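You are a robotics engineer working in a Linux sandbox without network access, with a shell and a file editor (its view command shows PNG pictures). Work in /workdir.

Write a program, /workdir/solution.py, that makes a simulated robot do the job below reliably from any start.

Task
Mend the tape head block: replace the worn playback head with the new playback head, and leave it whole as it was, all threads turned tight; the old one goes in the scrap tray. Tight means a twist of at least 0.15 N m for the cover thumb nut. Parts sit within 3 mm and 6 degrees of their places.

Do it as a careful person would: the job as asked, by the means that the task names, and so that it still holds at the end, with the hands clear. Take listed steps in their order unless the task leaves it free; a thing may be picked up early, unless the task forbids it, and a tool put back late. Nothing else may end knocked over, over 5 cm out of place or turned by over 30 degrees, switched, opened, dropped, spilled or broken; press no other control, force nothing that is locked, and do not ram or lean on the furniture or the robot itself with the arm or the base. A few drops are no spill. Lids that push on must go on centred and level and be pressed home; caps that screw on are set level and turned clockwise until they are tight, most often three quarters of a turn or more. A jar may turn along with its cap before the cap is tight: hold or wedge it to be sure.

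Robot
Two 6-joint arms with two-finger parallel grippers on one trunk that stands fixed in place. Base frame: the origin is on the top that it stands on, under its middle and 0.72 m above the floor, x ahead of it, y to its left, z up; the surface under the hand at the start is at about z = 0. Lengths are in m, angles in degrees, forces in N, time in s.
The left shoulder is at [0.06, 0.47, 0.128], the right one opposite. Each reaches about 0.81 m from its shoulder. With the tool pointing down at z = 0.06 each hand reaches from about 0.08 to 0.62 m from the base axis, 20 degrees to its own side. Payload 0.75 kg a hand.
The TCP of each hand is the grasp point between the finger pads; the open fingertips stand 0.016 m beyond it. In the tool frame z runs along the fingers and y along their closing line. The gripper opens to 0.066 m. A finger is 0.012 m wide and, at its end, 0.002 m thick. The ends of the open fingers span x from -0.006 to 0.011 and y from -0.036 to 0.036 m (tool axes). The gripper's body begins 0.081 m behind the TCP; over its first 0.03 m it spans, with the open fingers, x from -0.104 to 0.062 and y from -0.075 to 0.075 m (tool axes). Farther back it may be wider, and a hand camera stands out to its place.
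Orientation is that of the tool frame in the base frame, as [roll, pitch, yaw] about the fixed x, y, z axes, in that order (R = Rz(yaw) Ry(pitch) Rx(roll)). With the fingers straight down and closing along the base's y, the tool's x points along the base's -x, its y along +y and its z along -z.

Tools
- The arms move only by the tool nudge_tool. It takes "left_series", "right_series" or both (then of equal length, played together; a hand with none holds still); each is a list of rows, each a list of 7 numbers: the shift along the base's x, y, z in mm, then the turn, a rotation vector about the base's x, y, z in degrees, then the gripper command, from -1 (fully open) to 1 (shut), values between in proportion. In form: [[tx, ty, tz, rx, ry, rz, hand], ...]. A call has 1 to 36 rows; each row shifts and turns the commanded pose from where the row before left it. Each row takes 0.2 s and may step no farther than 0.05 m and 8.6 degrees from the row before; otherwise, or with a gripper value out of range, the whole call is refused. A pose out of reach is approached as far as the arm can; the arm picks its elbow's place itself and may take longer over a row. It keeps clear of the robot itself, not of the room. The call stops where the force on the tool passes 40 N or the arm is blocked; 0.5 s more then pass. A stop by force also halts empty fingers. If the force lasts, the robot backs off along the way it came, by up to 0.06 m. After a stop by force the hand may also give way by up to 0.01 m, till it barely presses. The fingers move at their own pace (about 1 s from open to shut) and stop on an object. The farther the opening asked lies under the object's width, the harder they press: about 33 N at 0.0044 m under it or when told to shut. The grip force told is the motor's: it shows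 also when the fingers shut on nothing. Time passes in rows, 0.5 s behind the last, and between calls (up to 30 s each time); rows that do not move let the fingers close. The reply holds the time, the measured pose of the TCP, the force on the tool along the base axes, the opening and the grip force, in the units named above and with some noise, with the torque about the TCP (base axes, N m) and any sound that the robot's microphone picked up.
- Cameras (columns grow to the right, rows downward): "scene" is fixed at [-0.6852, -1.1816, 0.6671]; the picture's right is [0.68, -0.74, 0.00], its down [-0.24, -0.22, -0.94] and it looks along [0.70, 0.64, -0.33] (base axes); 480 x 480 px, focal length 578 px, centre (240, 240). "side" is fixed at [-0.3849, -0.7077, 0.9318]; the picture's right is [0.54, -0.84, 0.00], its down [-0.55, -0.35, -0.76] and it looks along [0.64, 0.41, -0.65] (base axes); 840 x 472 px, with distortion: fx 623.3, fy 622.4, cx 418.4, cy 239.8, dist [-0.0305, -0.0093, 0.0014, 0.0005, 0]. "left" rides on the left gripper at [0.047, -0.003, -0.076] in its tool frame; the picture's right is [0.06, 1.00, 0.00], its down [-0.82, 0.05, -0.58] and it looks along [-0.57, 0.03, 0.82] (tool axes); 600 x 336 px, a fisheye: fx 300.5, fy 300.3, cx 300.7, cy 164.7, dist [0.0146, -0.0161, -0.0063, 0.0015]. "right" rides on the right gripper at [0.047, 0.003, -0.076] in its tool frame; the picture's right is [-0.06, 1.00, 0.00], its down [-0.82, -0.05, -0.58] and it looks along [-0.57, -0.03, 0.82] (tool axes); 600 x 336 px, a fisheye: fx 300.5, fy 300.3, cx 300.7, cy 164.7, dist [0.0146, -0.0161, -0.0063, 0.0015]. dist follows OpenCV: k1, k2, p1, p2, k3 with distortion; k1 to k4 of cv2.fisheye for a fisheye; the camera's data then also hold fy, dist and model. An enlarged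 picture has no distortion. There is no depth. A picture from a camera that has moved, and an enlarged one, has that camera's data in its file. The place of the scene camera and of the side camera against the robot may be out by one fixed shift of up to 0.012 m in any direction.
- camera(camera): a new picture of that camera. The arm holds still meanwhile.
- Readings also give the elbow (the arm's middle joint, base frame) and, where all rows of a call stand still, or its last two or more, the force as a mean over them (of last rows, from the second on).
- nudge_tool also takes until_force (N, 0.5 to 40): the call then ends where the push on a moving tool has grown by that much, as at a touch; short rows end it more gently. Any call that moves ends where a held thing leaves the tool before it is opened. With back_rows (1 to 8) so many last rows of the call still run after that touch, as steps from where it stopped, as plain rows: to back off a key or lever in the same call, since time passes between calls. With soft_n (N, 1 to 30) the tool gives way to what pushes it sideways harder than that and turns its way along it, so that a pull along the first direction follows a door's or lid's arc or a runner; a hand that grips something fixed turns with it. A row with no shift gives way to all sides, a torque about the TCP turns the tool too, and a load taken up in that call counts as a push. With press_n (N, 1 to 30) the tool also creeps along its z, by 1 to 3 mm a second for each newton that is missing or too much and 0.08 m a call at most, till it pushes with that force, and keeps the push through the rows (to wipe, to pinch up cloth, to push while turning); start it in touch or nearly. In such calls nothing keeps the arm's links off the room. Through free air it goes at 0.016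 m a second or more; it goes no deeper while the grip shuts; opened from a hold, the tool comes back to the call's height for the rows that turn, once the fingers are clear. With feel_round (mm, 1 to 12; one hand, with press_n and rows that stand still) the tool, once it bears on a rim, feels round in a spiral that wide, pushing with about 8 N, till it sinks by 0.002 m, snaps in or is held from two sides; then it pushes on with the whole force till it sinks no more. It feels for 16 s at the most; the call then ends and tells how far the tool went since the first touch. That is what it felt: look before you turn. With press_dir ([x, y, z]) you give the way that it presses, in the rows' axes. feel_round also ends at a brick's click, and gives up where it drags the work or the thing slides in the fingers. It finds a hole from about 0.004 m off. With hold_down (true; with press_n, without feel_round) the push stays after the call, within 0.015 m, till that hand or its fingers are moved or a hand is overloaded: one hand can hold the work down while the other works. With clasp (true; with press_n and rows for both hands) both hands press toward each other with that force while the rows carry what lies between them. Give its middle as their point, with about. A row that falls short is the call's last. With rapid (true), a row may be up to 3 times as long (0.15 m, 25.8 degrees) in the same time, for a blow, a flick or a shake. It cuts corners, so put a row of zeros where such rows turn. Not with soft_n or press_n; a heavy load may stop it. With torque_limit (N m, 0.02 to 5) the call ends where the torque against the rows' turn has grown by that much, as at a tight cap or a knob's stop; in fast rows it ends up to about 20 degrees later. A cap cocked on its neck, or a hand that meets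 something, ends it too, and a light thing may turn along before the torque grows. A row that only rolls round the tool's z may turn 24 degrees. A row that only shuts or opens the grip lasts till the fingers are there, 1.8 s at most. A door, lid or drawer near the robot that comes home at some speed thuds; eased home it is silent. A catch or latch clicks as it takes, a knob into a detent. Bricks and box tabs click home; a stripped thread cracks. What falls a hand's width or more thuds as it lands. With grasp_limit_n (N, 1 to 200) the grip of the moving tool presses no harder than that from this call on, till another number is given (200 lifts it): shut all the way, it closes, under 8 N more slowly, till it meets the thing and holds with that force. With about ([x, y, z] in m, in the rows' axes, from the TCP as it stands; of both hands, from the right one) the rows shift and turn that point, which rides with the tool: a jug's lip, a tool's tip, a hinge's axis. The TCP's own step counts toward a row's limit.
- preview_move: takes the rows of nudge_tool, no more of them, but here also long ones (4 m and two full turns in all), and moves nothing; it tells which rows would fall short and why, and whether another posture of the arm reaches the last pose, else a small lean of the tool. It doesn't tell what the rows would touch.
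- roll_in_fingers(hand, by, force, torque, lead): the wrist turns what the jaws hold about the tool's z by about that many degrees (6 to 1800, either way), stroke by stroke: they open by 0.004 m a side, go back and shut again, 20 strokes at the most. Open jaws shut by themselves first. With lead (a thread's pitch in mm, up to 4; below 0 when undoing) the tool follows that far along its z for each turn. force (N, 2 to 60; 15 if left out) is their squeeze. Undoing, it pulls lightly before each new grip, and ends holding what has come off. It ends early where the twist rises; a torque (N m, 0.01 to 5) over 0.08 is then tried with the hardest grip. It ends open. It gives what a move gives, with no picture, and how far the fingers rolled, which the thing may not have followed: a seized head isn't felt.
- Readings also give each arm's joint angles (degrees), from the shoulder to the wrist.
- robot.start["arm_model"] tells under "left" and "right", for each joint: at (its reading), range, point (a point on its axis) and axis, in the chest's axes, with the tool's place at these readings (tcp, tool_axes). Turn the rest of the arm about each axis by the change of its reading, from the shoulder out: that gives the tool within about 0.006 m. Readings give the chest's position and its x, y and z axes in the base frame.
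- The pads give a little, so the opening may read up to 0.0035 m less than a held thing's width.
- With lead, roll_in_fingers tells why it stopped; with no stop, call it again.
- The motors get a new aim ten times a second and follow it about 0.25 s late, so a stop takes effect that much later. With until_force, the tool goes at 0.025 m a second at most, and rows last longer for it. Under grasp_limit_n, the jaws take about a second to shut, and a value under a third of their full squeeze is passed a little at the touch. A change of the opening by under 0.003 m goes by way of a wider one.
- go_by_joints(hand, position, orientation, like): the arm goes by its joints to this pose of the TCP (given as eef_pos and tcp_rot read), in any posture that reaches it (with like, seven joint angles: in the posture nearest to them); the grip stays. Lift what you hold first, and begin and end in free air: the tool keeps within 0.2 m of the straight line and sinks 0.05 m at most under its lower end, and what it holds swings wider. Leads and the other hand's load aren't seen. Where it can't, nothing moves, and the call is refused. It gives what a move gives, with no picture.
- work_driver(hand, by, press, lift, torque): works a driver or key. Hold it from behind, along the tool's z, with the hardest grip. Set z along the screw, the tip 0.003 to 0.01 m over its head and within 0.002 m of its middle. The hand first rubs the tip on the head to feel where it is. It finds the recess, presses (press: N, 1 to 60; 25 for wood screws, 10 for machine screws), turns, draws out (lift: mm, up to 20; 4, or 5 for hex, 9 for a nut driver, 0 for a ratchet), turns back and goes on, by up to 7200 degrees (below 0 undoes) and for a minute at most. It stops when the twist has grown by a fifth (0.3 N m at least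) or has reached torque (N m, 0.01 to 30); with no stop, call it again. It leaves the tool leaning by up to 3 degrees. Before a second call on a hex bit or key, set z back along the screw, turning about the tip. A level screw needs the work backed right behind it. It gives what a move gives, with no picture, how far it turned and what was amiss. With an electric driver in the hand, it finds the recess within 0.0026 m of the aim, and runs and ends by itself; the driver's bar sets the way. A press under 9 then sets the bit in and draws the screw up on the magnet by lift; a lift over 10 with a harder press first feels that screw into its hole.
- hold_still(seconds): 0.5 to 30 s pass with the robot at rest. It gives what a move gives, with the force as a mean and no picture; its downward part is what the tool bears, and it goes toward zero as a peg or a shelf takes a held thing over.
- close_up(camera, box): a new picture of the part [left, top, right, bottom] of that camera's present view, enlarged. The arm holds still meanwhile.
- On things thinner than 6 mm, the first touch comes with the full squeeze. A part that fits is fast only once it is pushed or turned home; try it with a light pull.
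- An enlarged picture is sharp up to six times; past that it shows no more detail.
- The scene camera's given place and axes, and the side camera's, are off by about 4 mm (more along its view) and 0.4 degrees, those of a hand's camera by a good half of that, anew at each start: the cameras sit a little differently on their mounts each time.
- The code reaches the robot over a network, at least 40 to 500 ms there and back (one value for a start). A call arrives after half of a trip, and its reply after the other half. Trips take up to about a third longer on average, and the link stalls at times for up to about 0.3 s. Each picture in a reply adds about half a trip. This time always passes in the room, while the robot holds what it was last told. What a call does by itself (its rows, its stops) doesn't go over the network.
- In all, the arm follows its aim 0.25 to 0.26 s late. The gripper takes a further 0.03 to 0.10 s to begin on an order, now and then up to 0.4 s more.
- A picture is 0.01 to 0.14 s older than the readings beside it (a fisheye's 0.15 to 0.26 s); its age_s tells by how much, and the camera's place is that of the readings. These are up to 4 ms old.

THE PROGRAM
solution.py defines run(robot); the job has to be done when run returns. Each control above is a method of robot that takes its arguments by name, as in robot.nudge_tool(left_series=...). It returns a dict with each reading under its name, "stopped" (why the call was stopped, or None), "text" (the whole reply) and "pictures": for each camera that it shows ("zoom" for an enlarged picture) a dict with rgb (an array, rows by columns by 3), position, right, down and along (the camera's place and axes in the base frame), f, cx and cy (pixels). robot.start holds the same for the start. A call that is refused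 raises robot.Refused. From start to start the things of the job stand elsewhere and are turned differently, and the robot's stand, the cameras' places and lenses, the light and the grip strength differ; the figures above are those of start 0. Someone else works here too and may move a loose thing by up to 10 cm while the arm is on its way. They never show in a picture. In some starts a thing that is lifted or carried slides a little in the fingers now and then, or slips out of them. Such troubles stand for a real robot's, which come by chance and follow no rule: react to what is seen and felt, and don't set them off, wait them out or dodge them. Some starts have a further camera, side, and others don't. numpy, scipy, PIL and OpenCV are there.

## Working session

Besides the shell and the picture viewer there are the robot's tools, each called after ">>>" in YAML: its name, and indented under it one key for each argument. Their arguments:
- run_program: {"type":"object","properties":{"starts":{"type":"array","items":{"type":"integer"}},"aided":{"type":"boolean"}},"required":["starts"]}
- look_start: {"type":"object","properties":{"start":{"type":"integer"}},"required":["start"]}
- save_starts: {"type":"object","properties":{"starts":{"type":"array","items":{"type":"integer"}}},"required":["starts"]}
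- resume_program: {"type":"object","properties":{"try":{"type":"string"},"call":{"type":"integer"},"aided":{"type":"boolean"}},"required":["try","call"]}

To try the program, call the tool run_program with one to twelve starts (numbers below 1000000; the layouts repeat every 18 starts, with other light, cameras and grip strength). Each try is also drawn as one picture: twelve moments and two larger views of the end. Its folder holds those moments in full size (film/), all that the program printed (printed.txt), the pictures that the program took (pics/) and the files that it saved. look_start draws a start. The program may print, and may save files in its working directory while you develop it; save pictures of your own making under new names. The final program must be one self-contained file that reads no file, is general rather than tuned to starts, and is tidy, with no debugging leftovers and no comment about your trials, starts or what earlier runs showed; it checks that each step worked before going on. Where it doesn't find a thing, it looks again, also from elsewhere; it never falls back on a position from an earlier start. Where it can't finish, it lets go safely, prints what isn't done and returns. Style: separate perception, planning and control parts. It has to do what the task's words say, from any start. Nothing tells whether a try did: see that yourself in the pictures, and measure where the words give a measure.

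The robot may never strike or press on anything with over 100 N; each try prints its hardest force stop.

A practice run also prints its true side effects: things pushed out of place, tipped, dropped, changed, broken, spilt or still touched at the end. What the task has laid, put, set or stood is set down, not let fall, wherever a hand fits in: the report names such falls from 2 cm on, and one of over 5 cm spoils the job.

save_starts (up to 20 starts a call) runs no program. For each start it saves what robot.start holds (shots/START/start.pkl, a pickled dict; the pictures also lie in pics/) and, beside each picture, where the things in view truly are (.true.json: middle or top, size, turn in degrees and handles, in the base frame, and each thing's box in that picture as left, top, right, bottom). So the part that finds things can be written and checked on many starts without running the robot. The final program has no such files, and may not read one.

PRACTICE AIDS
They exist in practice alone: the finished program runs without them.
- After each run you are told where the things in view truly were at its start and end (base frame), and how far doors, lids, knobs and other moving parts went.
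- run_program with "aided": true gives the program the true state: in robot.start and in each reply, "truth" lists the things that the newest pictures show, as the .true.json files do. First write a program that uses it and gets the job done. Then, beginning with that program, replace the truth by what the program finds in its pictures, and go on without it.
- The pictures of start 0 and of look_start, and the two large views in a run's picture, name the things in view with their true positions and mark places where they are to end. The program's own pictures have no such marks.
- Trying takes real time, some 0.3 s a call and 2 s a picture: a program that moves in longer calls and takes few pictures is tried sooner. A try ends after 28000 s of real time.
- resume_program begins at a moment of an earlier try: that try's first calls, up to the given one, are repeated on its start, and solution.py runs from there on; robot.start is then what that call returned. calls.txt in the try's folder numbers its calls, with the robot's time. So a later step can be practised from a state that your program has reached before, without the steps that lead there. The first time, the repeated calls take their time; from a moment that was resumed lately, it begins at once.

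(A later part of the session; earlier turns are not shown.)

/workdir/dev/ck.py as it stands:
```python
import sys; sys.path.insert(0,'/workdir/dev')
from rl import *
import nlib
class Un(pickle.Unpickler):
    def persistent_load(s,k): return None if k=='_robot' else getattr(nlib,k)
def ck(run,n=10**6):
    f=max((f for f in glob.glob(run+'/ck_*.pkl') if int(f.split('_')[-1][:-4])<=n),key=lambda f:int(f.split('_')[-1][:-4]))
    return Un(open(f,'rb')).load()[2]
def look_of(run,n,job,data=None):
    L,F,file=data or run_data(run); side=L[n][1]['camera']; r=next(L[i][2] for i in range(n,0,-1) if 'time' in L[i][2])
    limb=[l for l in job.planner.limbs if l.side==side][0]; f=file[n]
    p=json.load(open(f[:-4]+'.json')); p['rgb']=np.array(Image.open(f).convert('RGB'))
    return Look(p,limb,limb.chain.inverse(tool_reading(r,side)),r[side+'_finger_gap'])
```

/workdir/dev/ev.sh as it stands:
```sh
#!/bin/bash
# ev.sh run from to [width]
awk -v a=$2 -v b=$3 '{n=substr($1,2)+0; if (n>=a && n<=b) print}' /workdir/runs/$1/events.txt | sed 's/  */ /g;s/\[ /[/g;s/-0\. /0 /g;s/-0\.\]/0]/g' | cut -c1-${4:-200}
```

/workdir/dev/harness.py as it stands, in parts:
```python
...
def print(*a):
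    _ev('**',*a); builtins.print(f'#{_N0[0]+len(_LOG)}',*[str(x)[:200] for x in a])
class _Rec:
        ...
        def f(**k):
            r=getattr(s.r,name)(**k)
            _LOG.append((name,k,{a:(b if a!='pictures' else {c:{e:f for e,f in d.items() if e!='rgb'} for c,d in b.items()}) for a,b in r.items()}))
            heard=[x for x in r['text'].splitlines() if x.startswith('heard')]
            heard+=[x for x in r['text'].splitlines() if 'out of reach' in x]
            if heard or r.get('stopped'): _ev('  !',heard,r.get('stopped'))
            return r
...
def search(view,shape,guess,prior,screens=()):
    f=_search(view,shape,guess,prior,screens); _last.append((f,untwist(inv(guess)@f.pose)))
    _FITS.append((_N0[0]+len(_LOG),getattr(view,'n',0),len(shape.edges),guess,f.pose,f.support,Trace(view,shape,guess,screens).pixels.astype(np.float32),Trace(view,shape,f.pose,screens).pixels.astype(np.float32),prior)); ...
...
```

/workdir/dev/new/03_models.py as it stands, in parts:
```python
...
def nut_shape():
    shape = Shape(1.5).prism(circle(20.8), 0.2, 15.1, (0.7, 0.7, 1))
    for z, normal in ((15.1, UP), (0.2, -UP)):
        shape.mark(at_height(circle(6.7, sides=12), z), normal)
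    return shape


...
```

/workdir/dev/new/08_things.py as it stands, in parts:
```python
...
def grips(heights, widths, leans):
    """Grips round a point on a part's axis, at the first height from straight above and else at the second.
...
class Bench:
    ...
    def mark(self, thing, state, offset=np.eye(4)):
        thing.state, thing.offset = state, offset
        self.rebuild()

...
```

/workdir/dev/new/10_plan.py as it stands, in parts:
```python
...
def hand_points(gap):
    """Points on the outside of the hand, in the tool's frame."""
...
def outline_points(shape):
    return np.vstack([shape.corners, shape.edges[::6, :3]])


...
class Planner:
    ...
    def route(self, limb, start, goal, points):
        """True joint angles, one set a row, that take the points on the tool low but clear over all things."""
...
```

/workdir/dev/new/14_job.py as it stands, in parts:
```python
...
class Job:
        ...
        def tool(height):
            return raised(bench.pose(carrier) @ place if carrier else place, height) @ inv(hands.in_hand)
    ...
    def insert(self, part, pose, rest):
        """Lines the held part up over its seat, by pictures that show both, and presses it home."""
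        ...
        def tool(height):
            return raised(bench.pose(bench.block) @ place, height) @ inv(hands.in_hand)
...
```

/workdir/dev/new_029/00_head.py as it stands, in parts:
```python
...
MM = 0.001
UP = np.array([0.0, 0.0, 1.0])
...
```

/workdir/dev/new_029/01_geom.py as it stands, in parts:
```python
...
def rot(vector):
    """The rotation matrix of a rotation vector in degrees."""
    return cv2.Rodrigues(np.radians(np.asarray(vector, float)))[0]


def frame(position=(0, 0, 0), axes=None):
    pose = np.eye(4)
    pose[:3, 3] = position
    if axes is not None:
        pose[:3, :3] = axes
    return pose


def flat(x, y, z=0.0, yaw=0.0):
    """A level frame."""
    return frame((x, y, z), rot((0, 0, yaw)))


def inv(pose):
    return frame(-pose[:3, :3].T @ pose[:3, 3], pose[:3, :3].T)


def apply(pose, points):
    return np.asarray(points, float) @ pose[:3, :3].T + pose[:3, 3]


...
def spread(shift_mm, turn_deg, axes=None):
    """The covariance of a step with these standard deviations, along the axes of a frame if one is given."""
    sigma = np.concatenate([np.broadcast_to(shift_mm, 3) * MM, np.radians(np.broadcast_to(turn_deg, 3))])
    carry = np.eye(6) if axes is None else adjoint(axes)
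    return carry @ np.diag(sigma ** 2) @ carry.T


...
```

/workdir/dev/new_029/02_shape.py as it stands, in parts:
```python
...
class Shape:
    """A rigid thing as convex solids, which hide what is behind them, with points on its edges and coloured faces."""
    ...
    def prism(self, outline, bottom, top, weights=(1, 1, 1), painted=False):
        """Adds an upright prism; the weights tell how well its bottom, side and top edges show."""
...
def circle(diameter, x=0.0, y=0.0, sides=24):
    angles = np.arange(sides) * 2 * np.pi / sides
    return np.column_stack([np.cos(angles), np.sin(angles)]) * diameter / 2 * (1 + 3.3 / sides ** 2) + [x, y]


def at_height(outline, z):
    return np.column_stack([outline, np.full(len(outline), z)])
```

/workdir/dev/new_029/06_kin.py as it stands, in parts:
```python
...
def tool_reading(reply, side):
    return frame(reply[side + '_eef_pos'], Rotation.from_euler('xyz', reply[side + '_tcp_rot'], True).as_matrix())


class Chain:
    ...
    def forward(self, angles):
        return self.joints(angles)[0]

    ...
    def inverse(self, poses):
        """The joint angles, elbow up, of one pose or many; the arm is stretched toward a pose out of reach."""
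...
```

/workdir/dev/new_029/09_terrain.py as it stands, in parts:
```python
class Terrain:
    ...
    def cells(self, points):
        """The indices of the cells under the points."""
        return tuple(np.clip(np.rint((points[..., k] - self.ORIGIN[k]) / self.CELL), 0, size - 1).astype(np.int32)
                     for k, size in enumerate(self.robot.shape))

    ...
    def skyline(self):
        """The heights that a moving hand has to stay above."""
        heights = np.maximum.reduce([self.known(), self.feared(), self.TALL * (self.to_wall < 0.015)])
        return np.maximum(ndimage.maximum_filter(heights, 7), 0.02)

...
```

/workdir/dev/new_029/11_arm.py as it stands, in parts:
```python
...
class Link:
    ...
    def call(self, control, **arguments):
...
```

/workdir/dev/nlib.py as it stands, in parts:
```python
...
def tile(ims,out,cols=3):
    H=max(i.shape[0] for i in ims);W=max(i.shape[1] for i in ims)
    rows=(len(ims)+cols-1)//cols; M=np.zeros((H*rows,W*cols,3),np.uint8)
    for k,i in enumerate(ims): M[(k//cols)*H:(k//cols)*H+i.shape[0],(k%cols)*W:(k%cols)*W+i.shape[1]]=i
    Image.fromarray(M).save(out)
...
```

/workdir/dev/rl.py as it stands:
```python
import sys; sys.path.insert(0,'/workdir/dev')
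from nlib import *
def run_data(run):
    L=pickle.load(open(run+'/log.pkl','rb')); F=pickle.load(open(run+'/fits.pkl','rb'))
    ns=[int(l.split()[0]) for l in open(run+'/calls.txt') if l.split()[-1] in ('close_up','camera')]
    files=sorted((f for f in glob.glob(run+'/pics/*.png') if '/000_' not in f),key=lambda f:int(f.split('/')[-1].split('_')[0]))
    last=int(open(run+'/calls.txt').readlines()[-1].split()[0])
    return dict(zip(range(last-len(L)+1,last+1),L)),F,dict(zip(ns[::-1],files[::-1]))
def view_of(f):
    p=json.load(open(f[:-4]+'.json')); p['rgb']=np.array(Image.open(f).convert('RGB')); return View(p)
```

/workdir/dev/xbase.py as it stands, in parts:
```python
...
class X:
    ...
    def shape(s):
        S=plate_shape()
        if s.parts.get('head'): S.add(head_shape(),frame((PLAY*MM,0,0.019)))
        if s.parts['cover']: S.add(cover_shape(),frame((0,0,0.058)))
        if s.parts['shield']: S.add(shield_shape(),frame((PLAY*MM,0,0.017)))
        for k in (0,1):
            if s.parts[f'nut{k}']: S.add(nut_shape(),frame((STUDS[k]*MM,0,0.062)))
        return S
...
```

```bash
cd /workdir; cat > /tmp/t2.py <<'E'
import sys; sys.path.insert(0,'/workdir/dev')
from maps import *
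CASES=(('029_start119',190,'shield'),('029_start119',247,'new'),('029_start119',302,'new'),('028_start6',157,'cover'),('028_start15',335,'cover'),('030_start116',220,'cover'),('028_start14',146,'nut'),('028_start15',271,'new'))
def case(run,n,part):
    run='/workdir/runs/'+run; L,_,_=run_data(run); job=ck(run,n); t=job.terrain
    side=[k for k in L[n][1] if 'series' in k][0][:-7]; limb=[l for l in job.planner.limbs if l.side==side][0]
    m=n-1
    while L[m][0]=='nudge_tool' and len(L[m][1][side+'_series'])==36: m-=1
    ends=[limb.tool(limb.chain.inverse(tool_reading(next(L[i][2] for i in range(k,0,-1) if 'time' in L[i][2]),side))) for k in (m,n)]
    p=job.bench.nuts[1] if part=='nut' else getattr(job.bench,part); job.bench.mark(p,'held')
    pts=np.vstack([hand_points(0.02),apply(inv(p.grips[0].pose),outline_points(p.shape))])
    return job,limb,ends,pts
if __name__=='__main__':
  ims=[]
  for c in CASES:
    job,limb,ends,pts=case(*c); t=job.terrain
    t0=time.time(); tr=job.planner.route(limb,*ends,pts); t0=time.time()-t0
    sk=t.skyline(); im=np.ascontiguousarray(np.dstack([sk/0.27*255,np.minimum(sk,0.1)/0.1*160,(t.robot>0)*255]).astype(np.uint8))
    P=np.array([limb.chain.forward(q)[:3,3] for q in tr]); print(c,len(tr),(P[:,2]*1000).astype(int)[::2],round(t0,2))
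    cv2.polylines(im,[np.column_stack(t.cells(P)[::-1])],False,(255,255,255))
    ims.append(np.ascontiguousarray(im[::-1,::-1]))
  tile(ims,'/tmp/a.png',4)
E
python3 /tmp/t2.py
```

```text
('029_start119', 190, 'shield') 29 [124 132 132 167 204 204 209 222 222 222 203 195 156 116  78] 0.17
('029_start119', 247, 'new') 30 [ 65  69  99 138 179 204 204 204 204 204 204 194 153 114  76] 0.15
('029_start119', 302, 'new') 55 [ 69  69  83 121 161 202 203 238 277 317 319 319 319 319 319 319 319 319 319 319 319 300 260 221 196 155 116  77] 0.18
('028_start6', 157, 'cover') 20 [111 111 111 125 164 202 187 149 111  73] 0.13
('028_start15', 335, 'cover') 47 [ 63 100 140 181 204 204 236 275 307 307 307 307 307 307 307 307 307 269 229 202 163 124 111 110] 0.19
('030_start116', 220, 'cover') 41 [ 60  98 137 176 215 254 292 306 306 275 235 194 154 115  78  56  56  55  55  55  54] 0.12
('028_start14', 146, 'nut') 24 [109 109 109 109 128 168 203 203 176 136  96  63] 0.12
('028_start15', 271, 'new') 26 [ 76 115 155 194 203 203 173 133  94  76  76  76  76] 0.21
```

View /tmp/a.png

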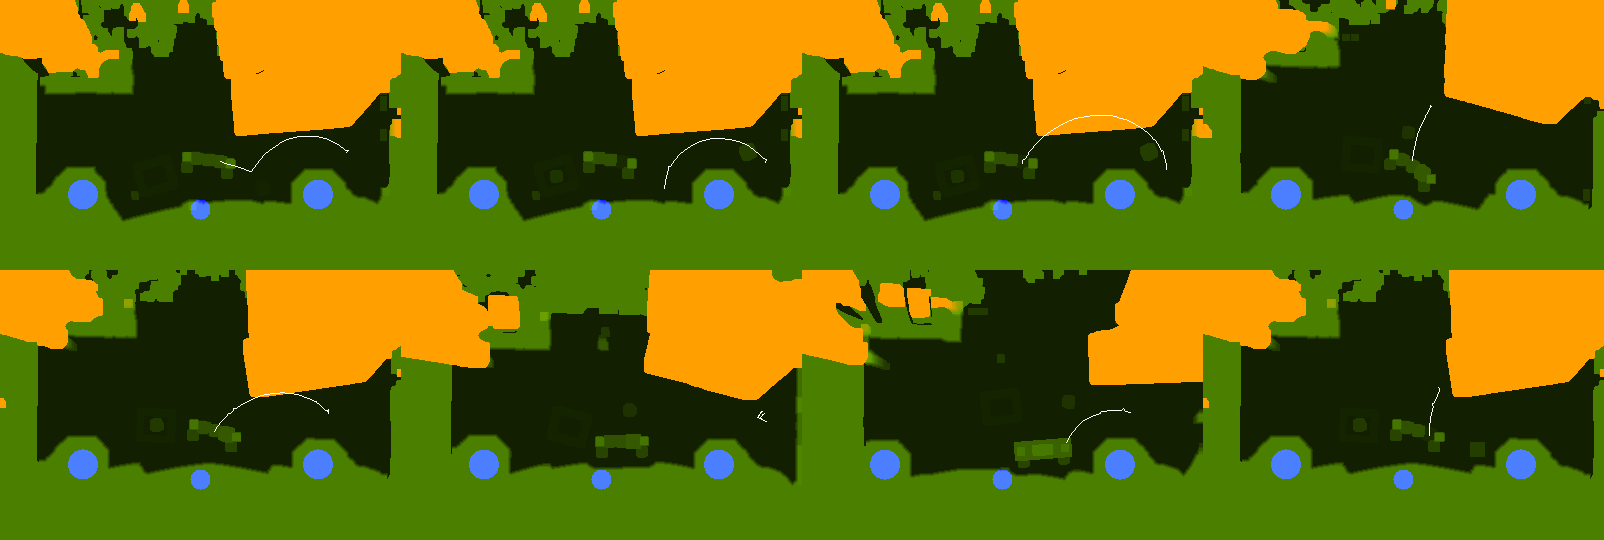

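```bash
cd /workdir; f(){ dev/ev.sh $1 $2 $3 ${4:-170} | grep -v "swing\|colour\|settle"; }; f 030_start3 97 124; f 030_start3 584 642; echo; f 030_start3 874 893
```

```text
#97 t269 ** Could not take off the first nut yet: TEST DROP first nut row 4 of 6 at [407.5 -116.2 32.7] yaw-120 up1.00.
#107 t292 fits 0.48/57 0.48/53 0.64/47 0.56/44
#107 t292 see first nut r True 0.48/52[-0.2 -0.3 -4.5][0 -0.1 0. ] 0.48/52[-0.5 -1.6 -3.8][-0.1 0 -0.3] [470.8 -115.6 -5. ] yaw-120 up1.00
#107 t292 see first nut r True 0.50/43[0.7 -1.5 1.4][0 0 -0.1] 0.49/42[0.6 -1.3 1.3][0 0 -0.9] [470.8 -115.6 -5. ] yaw-120 up1.00
#107 t292 examine first nut [467.1 -116.2 0. ] True [470.3 -114.8 -0.9] yaw-120 up1.00 cpu2
#107 t292 plan first nut right final [408. -116. 0.] yaw-120 up1.00 grip z [0. 0. -1.] q [46. 35. 78. 0. 66. -74.] cpu3.4
#109 t301 see first nut r True 0.27/53[-0.2 0.2 -1.4][0. 0 0.1] 0.52/54[-0.4 1.5 -2.1][0 0. 1.6] [472.1 -115.7 -0.9] yaw-119 up1.00
#111 t304 see first nut r True 0.47/68[0.4 0.1 -0.4][0 0. 0.2] 0.56/70[1.3 1.4 2.1][0 0. 0.8] [472.3 -116.8 -0.9] yaw-119 up1.00
#116 t312 closed first nut 0.0204 32.7
#118 t313 see held r False 0.38/53 0.38/54 0.52/55 [3. 0. 19.4] yaw60 up-1.00
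#118 t313 plan first nut right final [408. -116. 0.] yaw-120 up1.00 grip z [0. 0. -1.] q [46. 35. 78. 0 67. -74.] cpu3.6
#120 t322 see held r False 0.33/53 0.34/54 0.36/52 [3. 0. 19.4] yaw60 up-1.00
#124 t328 descend 0.0 -0.1,0.3,6.6 -0.2,-0.1,1.8 -0.7,-1.5,1.6 F [0, 6, 3]
#584 t1243 closed first nut 0.0202 33.4
#586 t1245 see held r True 0.41/53 0.42/53 0.42/53 [2.8 0. 15.9] yaw60 up-1.00
#586 t1245 plan first nut right final [286.8 -28.5 62.2] yaw156 up1.00 grip z [0 0 -1.] q [63. 31. 73. 0 75. 26.] cpu0.1
#588 t1249 see held r True 0.45/53 0.46/52 0.50/49 [2.9 0. 16. ] yaw60 up-1.00
#588 t1249 see head block r True 0.72/243[0.4 0. 0.2][0 -0.1 0.1] [273.4 -115.6 0.2] yaw-99 up1.00
#590 t1251 see held r True 0.46/52 0.46/52 0.50/49 [3. 0. 16.1] yaw60 up-1.00
#590 t1251 see head block r True 0.71/229[-0.2 -0.3 0.2][0. 0 -0.1] [273.3 -115.4 0.2] yaw-99 up1.00
#601 t1268 descend 0 1.3,-1.6,6.7 0.6,-1.1,5.9 -1.3,-0.1,6.1 F [1, 6, 10]
#603 t1270 descend 7 -2.2,0.1,6.0 -2.1,0.2,6.0 F [10, 8]
#604 t1270 ! [] stopped in row 3 (right hand): it sank and bears again, or is held from two sides; the commanded pose is now the measured one
#605 t1284 feel ['the right tool went since the first touch: [0.0041, 0.0071, -0.0055]']
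#607 t1286 descend 0 -0.0,0.0,1.2 -1.9,0.7,-3.9 F [-4, 2]
#611 t1291 see head block r True 0.62/404[0.3 0 0 ][-0.1 0. 0 ] 0.62/404[0.3 -0.1 0.1][-0.1 0 -0.1] [273.3 -115.6 0.2] yaw-99 up1.00
#613 t1296 fits 0.12/55[0.3 -0.3 1.5][0. 0.1 0 ]
#613 t1296 see head block r True 0.57/361[0.1 0. -0.5][-0.1 -0.1 0.1] 0.57/361[0.2 0.2 -0.4][-0.1 -0.1 0.2] [273.5 -115.6 0.2] yaw-99 up1.00
#613 t1296 seating first nut 0.06/53[0.1 -0.2 0.4][0.1 0. 0 ] False
#613 t1296 ** Could not tighten the first nut yet: the first nut is not on its seat.
#617 t1302 see head block r True 0.78/240[-0.4 -0.3 0.1][-0.1 -0.1 0. ] [273.5 -115.4 0.2] yaw-99 up1.00
#619 t1307 fits 0.06/54[0.1 0 -1.3][0 0.1 0. ]
#619 t1307 see head block r True 0.73/515[-0.7 -0.2 0.4][-0.1 0.2 0 ] [273.6 -115.3 0.1] yaw-99 up1.00
#619 t1307 seating first nut 0.05/53[-0.1 0.1 -0.9][0. -0.1 0 ] False
#628 t1335 fits 0.35/35 0.35/35 0.43/33 0.32/54 0.38/51 0.53/48 0.46/46 0.36/60 0.37/64 0.42/54
#628 t1335 see first nut r True 0.25/52[0 2. 0.6][-0.3 -0.2 0.1] 0.39/50[-0.7 -1.3 -2.6][0.1 -0.9 0 ] [340.5 14.6 8.6] yaw-40 up0.00
#628 t1335 see first nut l True 0.40/47[-0.3 3.6 2.6][-0.1 -1.2 0. ] 0.46/46[1. 2.1 3.6][-0.1 -1.4 0. ] [338.6 13.6 12.6] yaw-40 up0.00
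#628 t1335 examine first nut [337.2 9.2 0. ] True [339.3 13.3 10.6] yaw-40 up0.00 cpu4
#628 t1335 plan first nut left halt [408. 107.6 10.5] yaw0 up0.00 grip z [0 -1. 0] q [-47. 38. 73. 0 69. 43.] cpu9.8
#630 t1350 see first nut l True 0.37/41[0.6 -2.5 0.9][0 0.1 0. ] 0.39/41[1.8 -2. 0.8][0.1 1.3 0. ] [339.6 13. 10.6] yaw-40 up0.00
#632 t1352 see first nut l False 0.36/54[0.3 0.4 0.2][0. -0.4 0 ] 0.36/54[0.4 0.3 0.3][-0.1 -0.7 0 ] [339.6 13. 10.6] yaw-40 up0.00
#632 t1352 ** Could not tighten the first nut yet: the first nut is not where it was.
#640 t1368 fits 0.33/57 0.39/43 0.43/49 0.65/29 0.33/57 0.33/57 0.48/47 0.34/47 0.39/43 0.35/51
#640 t1368 see first nut l False 0.28/45[2.6 -0.8 0.6][0.5 -0.5 -0.1] 0.30/45[0.2 -0.4 0.5][0.8 -3.8 0. ] [337.6 14.8 8.8] yaw-40 up-0.00
#640 t1368 see first nut l True 0.29/49[0.7 -0.9 -1.2][1.4 1.3 0. ] 0.45/49[4. -2.6 -2.5][-0.1 1.7 -0.1] [341.4 13.7 7.8] yaw-39 up0.00
#640 t1368 examine first nut [334.6 7.1 0. ] True [340.4 13.1 10.4] yaw-39 up-0.00 cpu3
#640 t1368 plan first nut left halt [414.6 103.8 10.5] yaw-60 up0.00 grip z [0 -1. 0] q [-47. 37. 74. 0. 69. -77.] cpu8.6
#642 t1383 see first nut l False 0.26/44[-0.1 -1.1 -0.5][0 -0.3 0 ] 0.32/44[-0.5 -0.5 0.7][0.3 8. 0 ] [340.4 13.1 10.4] yaw-39 up-0.00
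#642 t1383 ** Could not tighten the first nut yet: the first nut is not where it was.

#874 t1888 fits 0.80/44[-1.1 -0.1 -2. ][0.1 -0.1 0 ]
#874 t1888 see head block r True 0.70/574[-0.4 -0.5 1.5][-0.1 0 0 ] [271.6 -117.6 0.7] yaw-98 up1.00
#874 t1888 seating first nut 0.69/43[0.1 1.1 -1.3][-0.1 0. 0. ] [-0.2 -0.1 0.7 0. -0.1 0 ]
#874 t1888 ** The first nut is tight: 0.28 N m.
#874 t1888 STEP tighten the second nut cpu278
#876 t1892 examine second nut [120.9 -223. 0. ] False 0.02/34[0.2 -0.5 0. ][0 -0.1 0. ] False cpu1
#884 t1912 examine second nut [220. -83.4 16. ] False 0.32/46 0.23/52 0.29/44 0.27/50 0.36/32 0.35/50 0.00/0 False cpu2
#892 t1931 fits 0.55/20 0.69/21 0.75/19 0.27/70 0.55/20 0.34/43 0.29/57
#892 t1931 see second nut r True 0.57/55[-11.8 -1.4 11.5][-0.1 -0.2 -0.1] [221.3 -190.9 31.7] yaw-61 up1.00
#892 t1931 see second nut r True 0.47/55[-0.8 -0.5 1. ][0 0. 0.] 0.67/46[-1.2 3.2 -0.8][0. 0.1 -2.1] [222.3 -188.9 31.7] yaw-62 up1.00
#892 t1931 examine second nut [229.9 -205.1 16. ] True [222.3 -188.9 31.7] yaw-62 up1.00 cpu2
#892 t1931 ** Could not tighten the second nut yet: no arm can take the second nut to its place.
```

```bash
cd /workdir; f(){ dev/ev.sh $1 $2 $3 ${4:-150} | grep -v "swing\|colour\|settle"; }; f 030_start116 591 640; f 030_start116 815 842;  echo; f 030_start14 90 152
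```

```text
#591 t1343 ** Could not tighten the first nut yet: TEST DROP first nut row 6 of 9 at [185.5 16.1 87.7] yaw-72 up1.00.
#601 t1368 examine first nut [241.2 -12.5 0. ] False 0.36/54 0.36/54 0.38/55 0.26/56 0.34/46 0.34/47 0.45/48 0.39/46 0.36/49 0.24/49 False cpu3
#605 t1383 examine first nut [181. 22.1 16. ] False 0.00/0[0. 0. 0.][0. 0. 0.] False cpu1
#613 t1408 examine first nut [180.9 -25.6 16. ] False 0.32/55 0.21/46 0.00/0 0.06/31 0.33/52 0.00/0 0.19/32 False cpu3
#632 t1444 examine first nut [300. -260. 0.] False 0.39/27 0.30/33 0.14/29 0.11/23 0.42/23 0.05/32 0.18/30 0.27/61 0.11/55 0.28/55 False cpu3
#640 t1466 examine first nut [293.9 -253.9 16. ] False 0.31/48 0.31/48 0.35/34 0.21/31 0.28/54 0.31/57 0.69/48 False cpu3
#824 t1890 fits 0.36/47 0.47/52 0.47/31 0.26/50 0.36/47 0.41/47 0.30/54 0.32/55 0.31/57 0.31/57
#824 t1890 see first nut r True 0.46/31[0.7 2.1 0.7][0.3 0.4 0.1] 0.65/50[0.3 2.6 -2.3][-0.1 5.5 -0.1] [169.9 -294.2 17.5] yaw-27 up-0.01
#824 t1890 see first nut r False 0.30/52[-2.9 -4.1 -1.1][-0.1 -0.2 0 ] 0.32/53[0. -1.1 -3.4][0 -0.4 0 ] [169.9 -294.2 17.5] yaw-27 up-0.01
#824 t1890 examine first nut [162.8 -296.3 0. ] True [169.9 -294.2 17.5] yaw-27 up-0.01 cpu3
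#824 t1890 plan first nut right halt [267.8 -374.6 10.5] yaw-150 up0.00 grip z [0 -1. 0] q [26. -8. 143. 0. 45. 86.] cpu5.0
#826 t1901 see first nut r True 0.38/45[-1.9 -2. 0.4][-0.1 0 0 ] 0.50/45[-1.9 -1.6 5.6][0.3 -1.1 0. ] [165.6 -298.6 16.8] yaw-28 up-0.01
#828 t1904 see first nut r False 0.28/57[0.1 -0.8 -0.9][0.2 0 0 ] 0.31/58[0 0. -1.9][-0.1 1.3 0 ] [165.6 -298.6 16.8] yaw-28 up-0.01
#828 t1904 ** Could not tighten the first nut yet: the first nut is not where it was.
#836 t1925 fits 0.64/47 0.64/47 0.51/30 0.37/45 0.56/44 0.41/56 0.35/47
#836 t1925 see first nut r True 0.30/43[0.5 -1.4 0 ][-0.1 0.5 0.1] 0.51/43[1. -2.1 -8.6][-0.8 -0.8 0. ] [174.8 -290.9 8.4] yaw-29 up-0.03
#836 t1925 see first nut r True 0.30/45[-3.3 1.9 0. ][0 -0.3 0 ] 0.42/44[-4.3 0.7 3.8][-0.1 -0.9 0.1] [169.9 -292.2 9.7] yaw-30 up-0.03
#836 t1925 examine first nut [161.9 -305.4 0. ] True [170.9 -292.3 10.9] yaw-30 up-0.03 cpu3
#836 t1925 plan first nut right halt [267.8 -374.6 10.5] yaw-150 up0.00 grip z [0 -1. 0] q [26. -8. 143. 0. 45. 86.] cpu5.7
#838 t1937 see first nut r True 0.27/46[-0.2 2. 1.8][-0.1 0.7 -0.1] 0.48/46[3.4 -0.7 6.3][0.1 -1. 0 ] [170.5 -299.5 10.9] yaw-30 up-0.04
#840 t1939 see first nut r False 0.28/58[-0.2 -0.8 -0.3][0. -0.5 0. ] 0.28/58[-0.2 -0.6 -0.2][0. -1.1 0. ] [170.5 -299.5 10.9] yaw-30 up-0.04
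#840 t1939 ** Could not tighten the first nut yet: the first nut is not where it was.

#90 t298 ** Could not take off the first nut yet: TEST DROP first nut row 5 of 10 at [331.2 -81.1 55.8] yaw-67 up1.00.
#96 t309 examine first nut [191.7 -73.2 0. ] False 0.30/30[-0.4 0.6 0.6][0.2 -0.2 0 ] False cpu1
#100 t320 examine first nut [252.2 -59. 0. ] False 0.24/25[0.2 -0.2 0.5][0.4 -0.7 0. ] False cpu1
#104 t332 examine first nut [249.1 -50.7 16. ] False 0.28/30[0.1 0.3 0.2][0.2 0.4 0 ] False cpu1
#120 t362 examine first nut [324. 68. 0.] False 0.13/45[0.2 -0.9 0.1][0.3 -0.2 0. ] False cpu1
#124 t369 examine first nut [237.8 57. 0. ] False 0.00/20[0. 0 0][0 0 0.] False cpu1
#128 t376 examine first nut [344.6 75.9 0. ] False 0.15/37[-0.1 -0.9 -0.8][0 0.5 0. ] False cpu1
#130 t381 examine first nut [324. -268. 0.] False 0.13/32[-0.2 0. 1. ][1. -0.1 0. ] False cpu1
#150 t423 fits 0.52/18 0.39/31 0.85/6 0.23/42 0.52/18 0.92/11 0.00/0
#150 t423 see first nut r True 0.35/21[3.1 11.8 -13.8][-0.6 -1.3 0. ] 0.53/43[1.1 5.8 -15.7][-0.8 -14.5 0. ] [309.8 -261.4 16.7] yaw-21 up0.01
#150 t423 see first nut r True 0.31/43[-1.7 2.5 1.2][-0.3 -0.4 0 ] 0.38/43[-1.5 2. 0.7][-0.4 -3.3 0 ] [309.5 -260.4 17.3] yaw-24 up0.01
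#150 t423 examine first nut [328. -252. 0.] True [309.5 -260.4 17.3] yaw-24 up0.01 cpu3
#152 t427 see new head r True 0.80/68[-0.2 0.1 0.4][0 0 0.1] [310.4 -265.9 -0.5] yaw69 up1.00
#152 t427 review new head loose
#152 t427 ** Could not take off the first nut yet: no arm can take the first nut to its place.
```

```bash
cd /workdir; cat > dev/vz.py <<'E'
# vz.py out.png half scale run:call[:k] ... : crops round a fit, plain and with the fit drawn
import sys; sys.path.insert(0,'/workdir/dev')
from rl import *
out,half,scale=sys.argv[1],int(sys.argv[2]),float(sys.argv[3]); ims=[]; D={}
for a in sys.argv[4:]:
    run,n,*k=a.split(':'); n=int(n); L,F,file=D.setdefault(run,None) or run_data('/workdir/runs/'+run); D[run]=(L,F,file)
    fs=[x for x in F if x[1]==n]; f=fs[int(k[0])] if k else max(fs,key=lambda x:x[5])
    im=np.pad(np.array(Image.open(file[n]).convert('RGB')),((half,half),(half,half),(0,0))); P=f[7]; c=np.rint(P.mean(0)).astype(int)
    im=cv2.resize(im[c[1]:c[1]+2*half,c[0]:c[0]+2*half],None,fx=scale,fy=scale,interpolation=cv2.INTER_CUBIC)
    im=(255*(im/255)**0.75).astype(np.uint8)
    for p in P:
        q=((p-c+half+0.5)*scale-0.5)*16; cv2.circle(im,(int(q[0]),int(q[1])),9,(255,0,0),-1,cv2.LINE_AA,4)
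    cv2.putText(im,f'{run[4:]} {n} {f[5]:.2f}',(4,14),0,0.45,(255,255,0),1); ims.append(im)
tile(ims,out,max(1,1600//ims[0].shape[1]))
E
python3 dev/vz.py /tmp/a.png 80 2 030_start3:105 030_start3:107 030_start3:111 030_start3:118 030_start3:590:2 030_start3:624 030_start3:626 030_start3:628 030_start3:632 030_start116:597 030_start116:599 030_start116:601 030_start14:96 030_start3:892 030_start116:824
```

```text
Traceback (most recent call last):
  File "/workdir/dev/vz.py", line 7, in <module>
    fs=[x for x in F if x[1]==n]; f=fs[int(k[0])] if k else max(fs,key=lambda x:x[5])
                                                            ~~~^^^^^^^^^^^^^^^^^^^^^^
ValueError: max() iterable argument is empty
```

View /tmp/a.png

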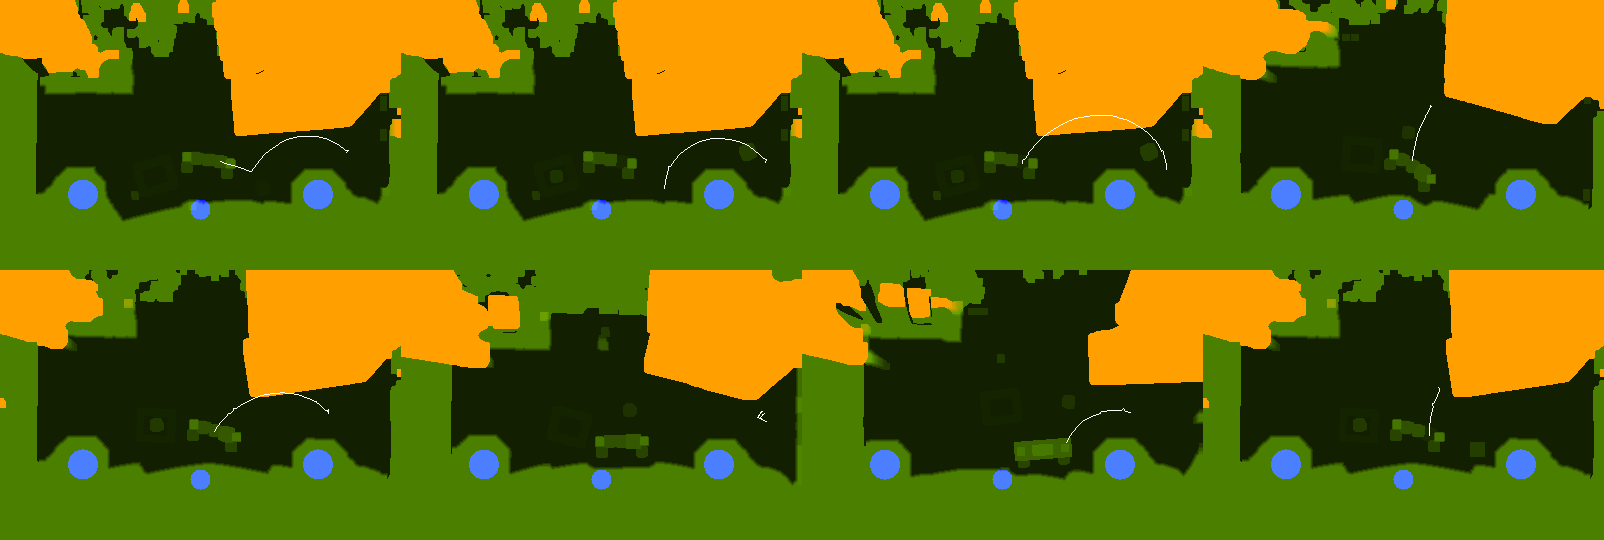

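```bash
cd /workdir; sed -i 's/fs=\[x for x in F if x\[1\]==n\]; f=/fs=[x for x in F if x[1]==n and len(x[7])]\n    if not fs: print("no fit",a); continue\n    f=/' dev/vz.py; python3 dev/vz.py /tmp/c.png 80 2 030_start3:105 030_start3:107 030_start3:111 030_start3:118 030_start3:590:2 030_start3:624 030_start3:626 030_start3:628 030_start3:632 030_start116:597 030_start116:599 030_start116:601 030_start14:96 030_start3:892 030_start116:824 && cp /tmp/c.png /tmp/a.png
```

```text
no fit 030_start3:624
no fit 030_start3:626
```

View /tmp/c.png

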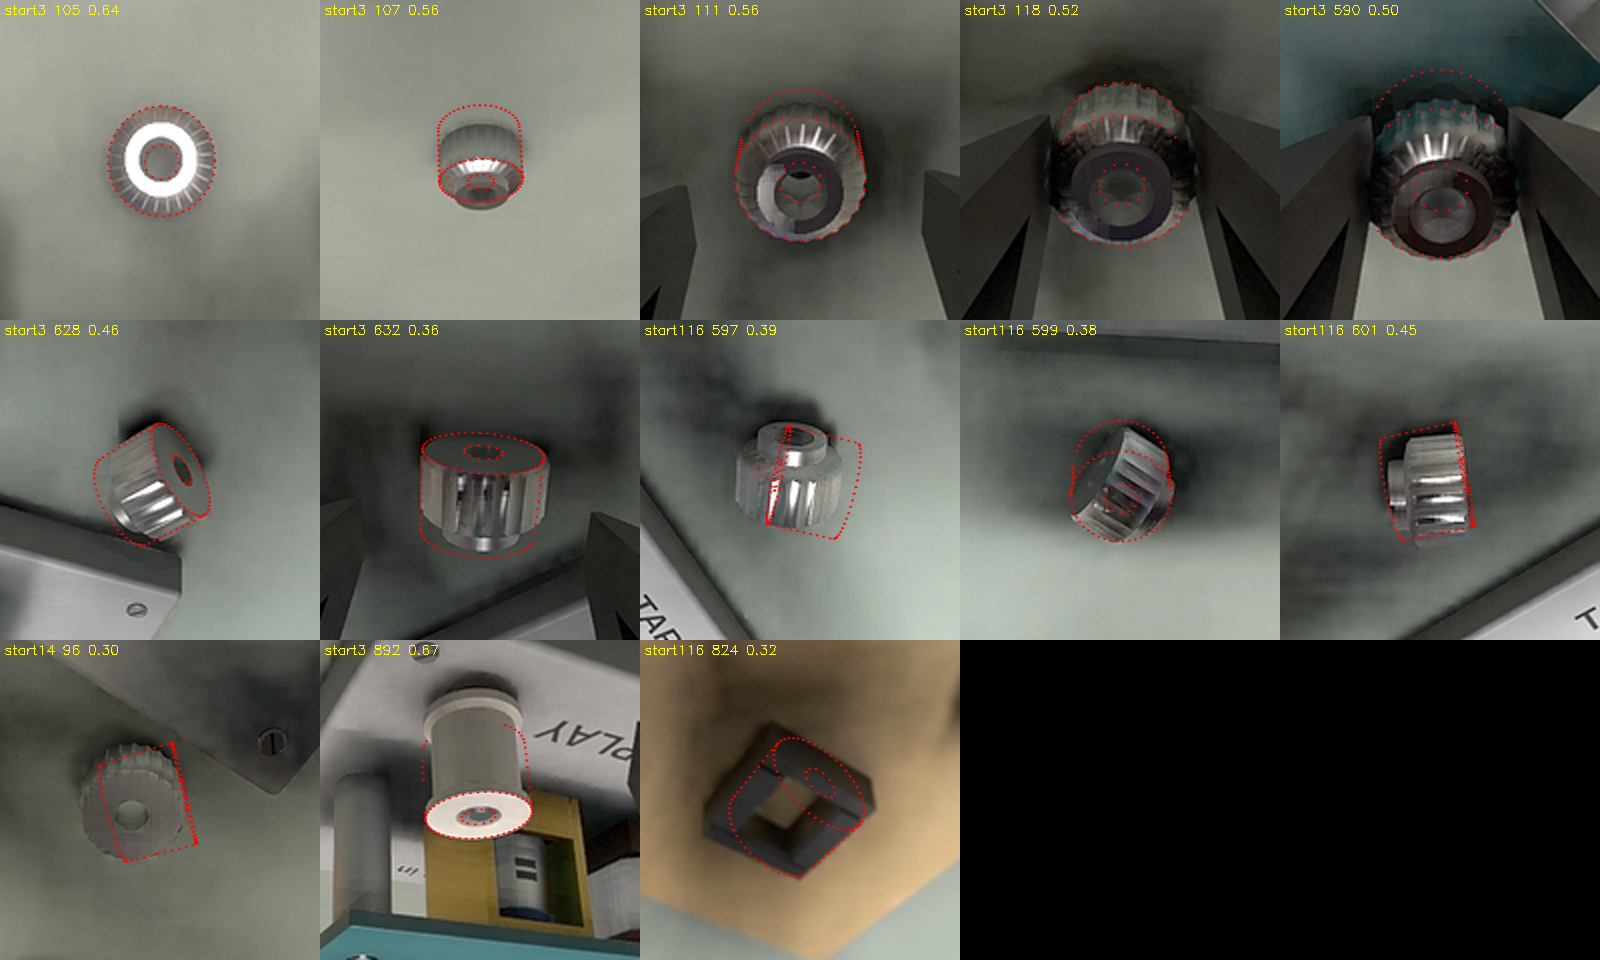

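```bash
cd /workdir; cat > /tmp/t3.py <<'E'
import sys; sys.path.insert(0,'/workdir/dev')
from rl import *
def nut(dc=13,hc=4,hole=6.7,D=20.8,top=15.1,hb=None):
    shape = Shape(1.5).prism(circle(dc), 0.2, hc, (1, 0.7, 0)).prism(circle(D), hc, top, (0.7, 0.7, 1))
    for z, normal,h in ((top, UP,hole), (0.2, -UP,hb or hole)):
        shape.mark(at_height(circle(h, sides=12), z), normal)
    return shape
C=[];D={}
flip=flat(0,0,15.3*MM)@frame(axes=rot((180,0,0)))
for run,n,k in (('030_start3',105,None),('030_start3',107,None),('030_start3',111,None),('030_start3',118,None),('030_start3',628,None),('030_start3',632,None),('030_start116',601,None)):
    L,F,file=D.get(run) or run_data('runs/'+run); D[run]=(L,F,file)
    f=max((x for x in F if x[1]==n),key=lambda x:x[5]); v=view_of(file[n])
    best=max((search(v,nut(),f[4]@t,spread((2,2,2),(8,8,8))) for t in (np.eye(4),flip)),key=lambda f:f.support); C.append((v,best.pose)); print(n,round(best.support,2))
run='029_start100'; L,F,file=run_data('runs/'+run); ne=len(nut_shape().edges); U=[x for x in F if x[2]==ne and x[5]>0.55][::4][:10]
C+=[(view_of(file[x[1]]),x[4]) for x in U]; print([round(x[5],2) for x in U])
def score(**k):
    s=nut(**k); r=[search(v,s,p,spread(1,1.5)).support for v,p in C]; return np.round([np.mean(r[:7]),np.mean(r[7:])],3)
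for key,vals in (('dc',(12,12.5,13,13.5,14)),('hc',(3,3.5,4,4.5,5)),('hole',(6.2,6.7,7.2)),('hb',(6.2,6.7,7.2,7.7)),('D',(20.4,20.8,21.2)),('top',(14.7,15.1,15.5))):
    print(key,[(x,score(**{key:x})) for x in vals])
E
python3 /tmp/t3.py | sed 's/array//g'
```

```text
105 0.64
107 0.69
111 0.64
118 0.48
628 0.56
632 0.55
601 0.67
[np.float64(0.67), np.float64(0.8), np.float64(0.68), np.float64(0.64), np.float64(0.56), np.float64(0.77), np.float64(0.71)]
dc [(12, ([0.59, 0.71])), (12.5, ([0.6 , 0.71])), (13, ([0.61, 0.71])), (13.5, ([0.62, 0.71])), (14, ([0.61, 0.71]))]
hc [(3, ([0.56, 0.72])), (3.5, ([0.58, 0.72])), (4, ([0.61, 0.71])), (4.5, ([0.62, 0.71])), (5, ([0.6, 0.7]))]
hole [(6.2, ([0.61, 0.72])), (6.7, ([0.61, 0.71])), (7.2, ([0.62, 0.69]))]
hb [(6.2, ([0.61, 0.71])), (6.7, ([0.61, 0.71])), (7.2, ([0.61, 0.71])), (7.7, ([0.61, 0.71]))]
D [(20.4, ([0.61, 0.71])), (20.8, ([0.61, 0.71])), (21.2, ([0.61, 0.72]))]
top [(14.7, ([0.61, 0.71])), (15.1, ([0.61, 0.71])), (15.5, ([0.6 , 0.72]))]
```

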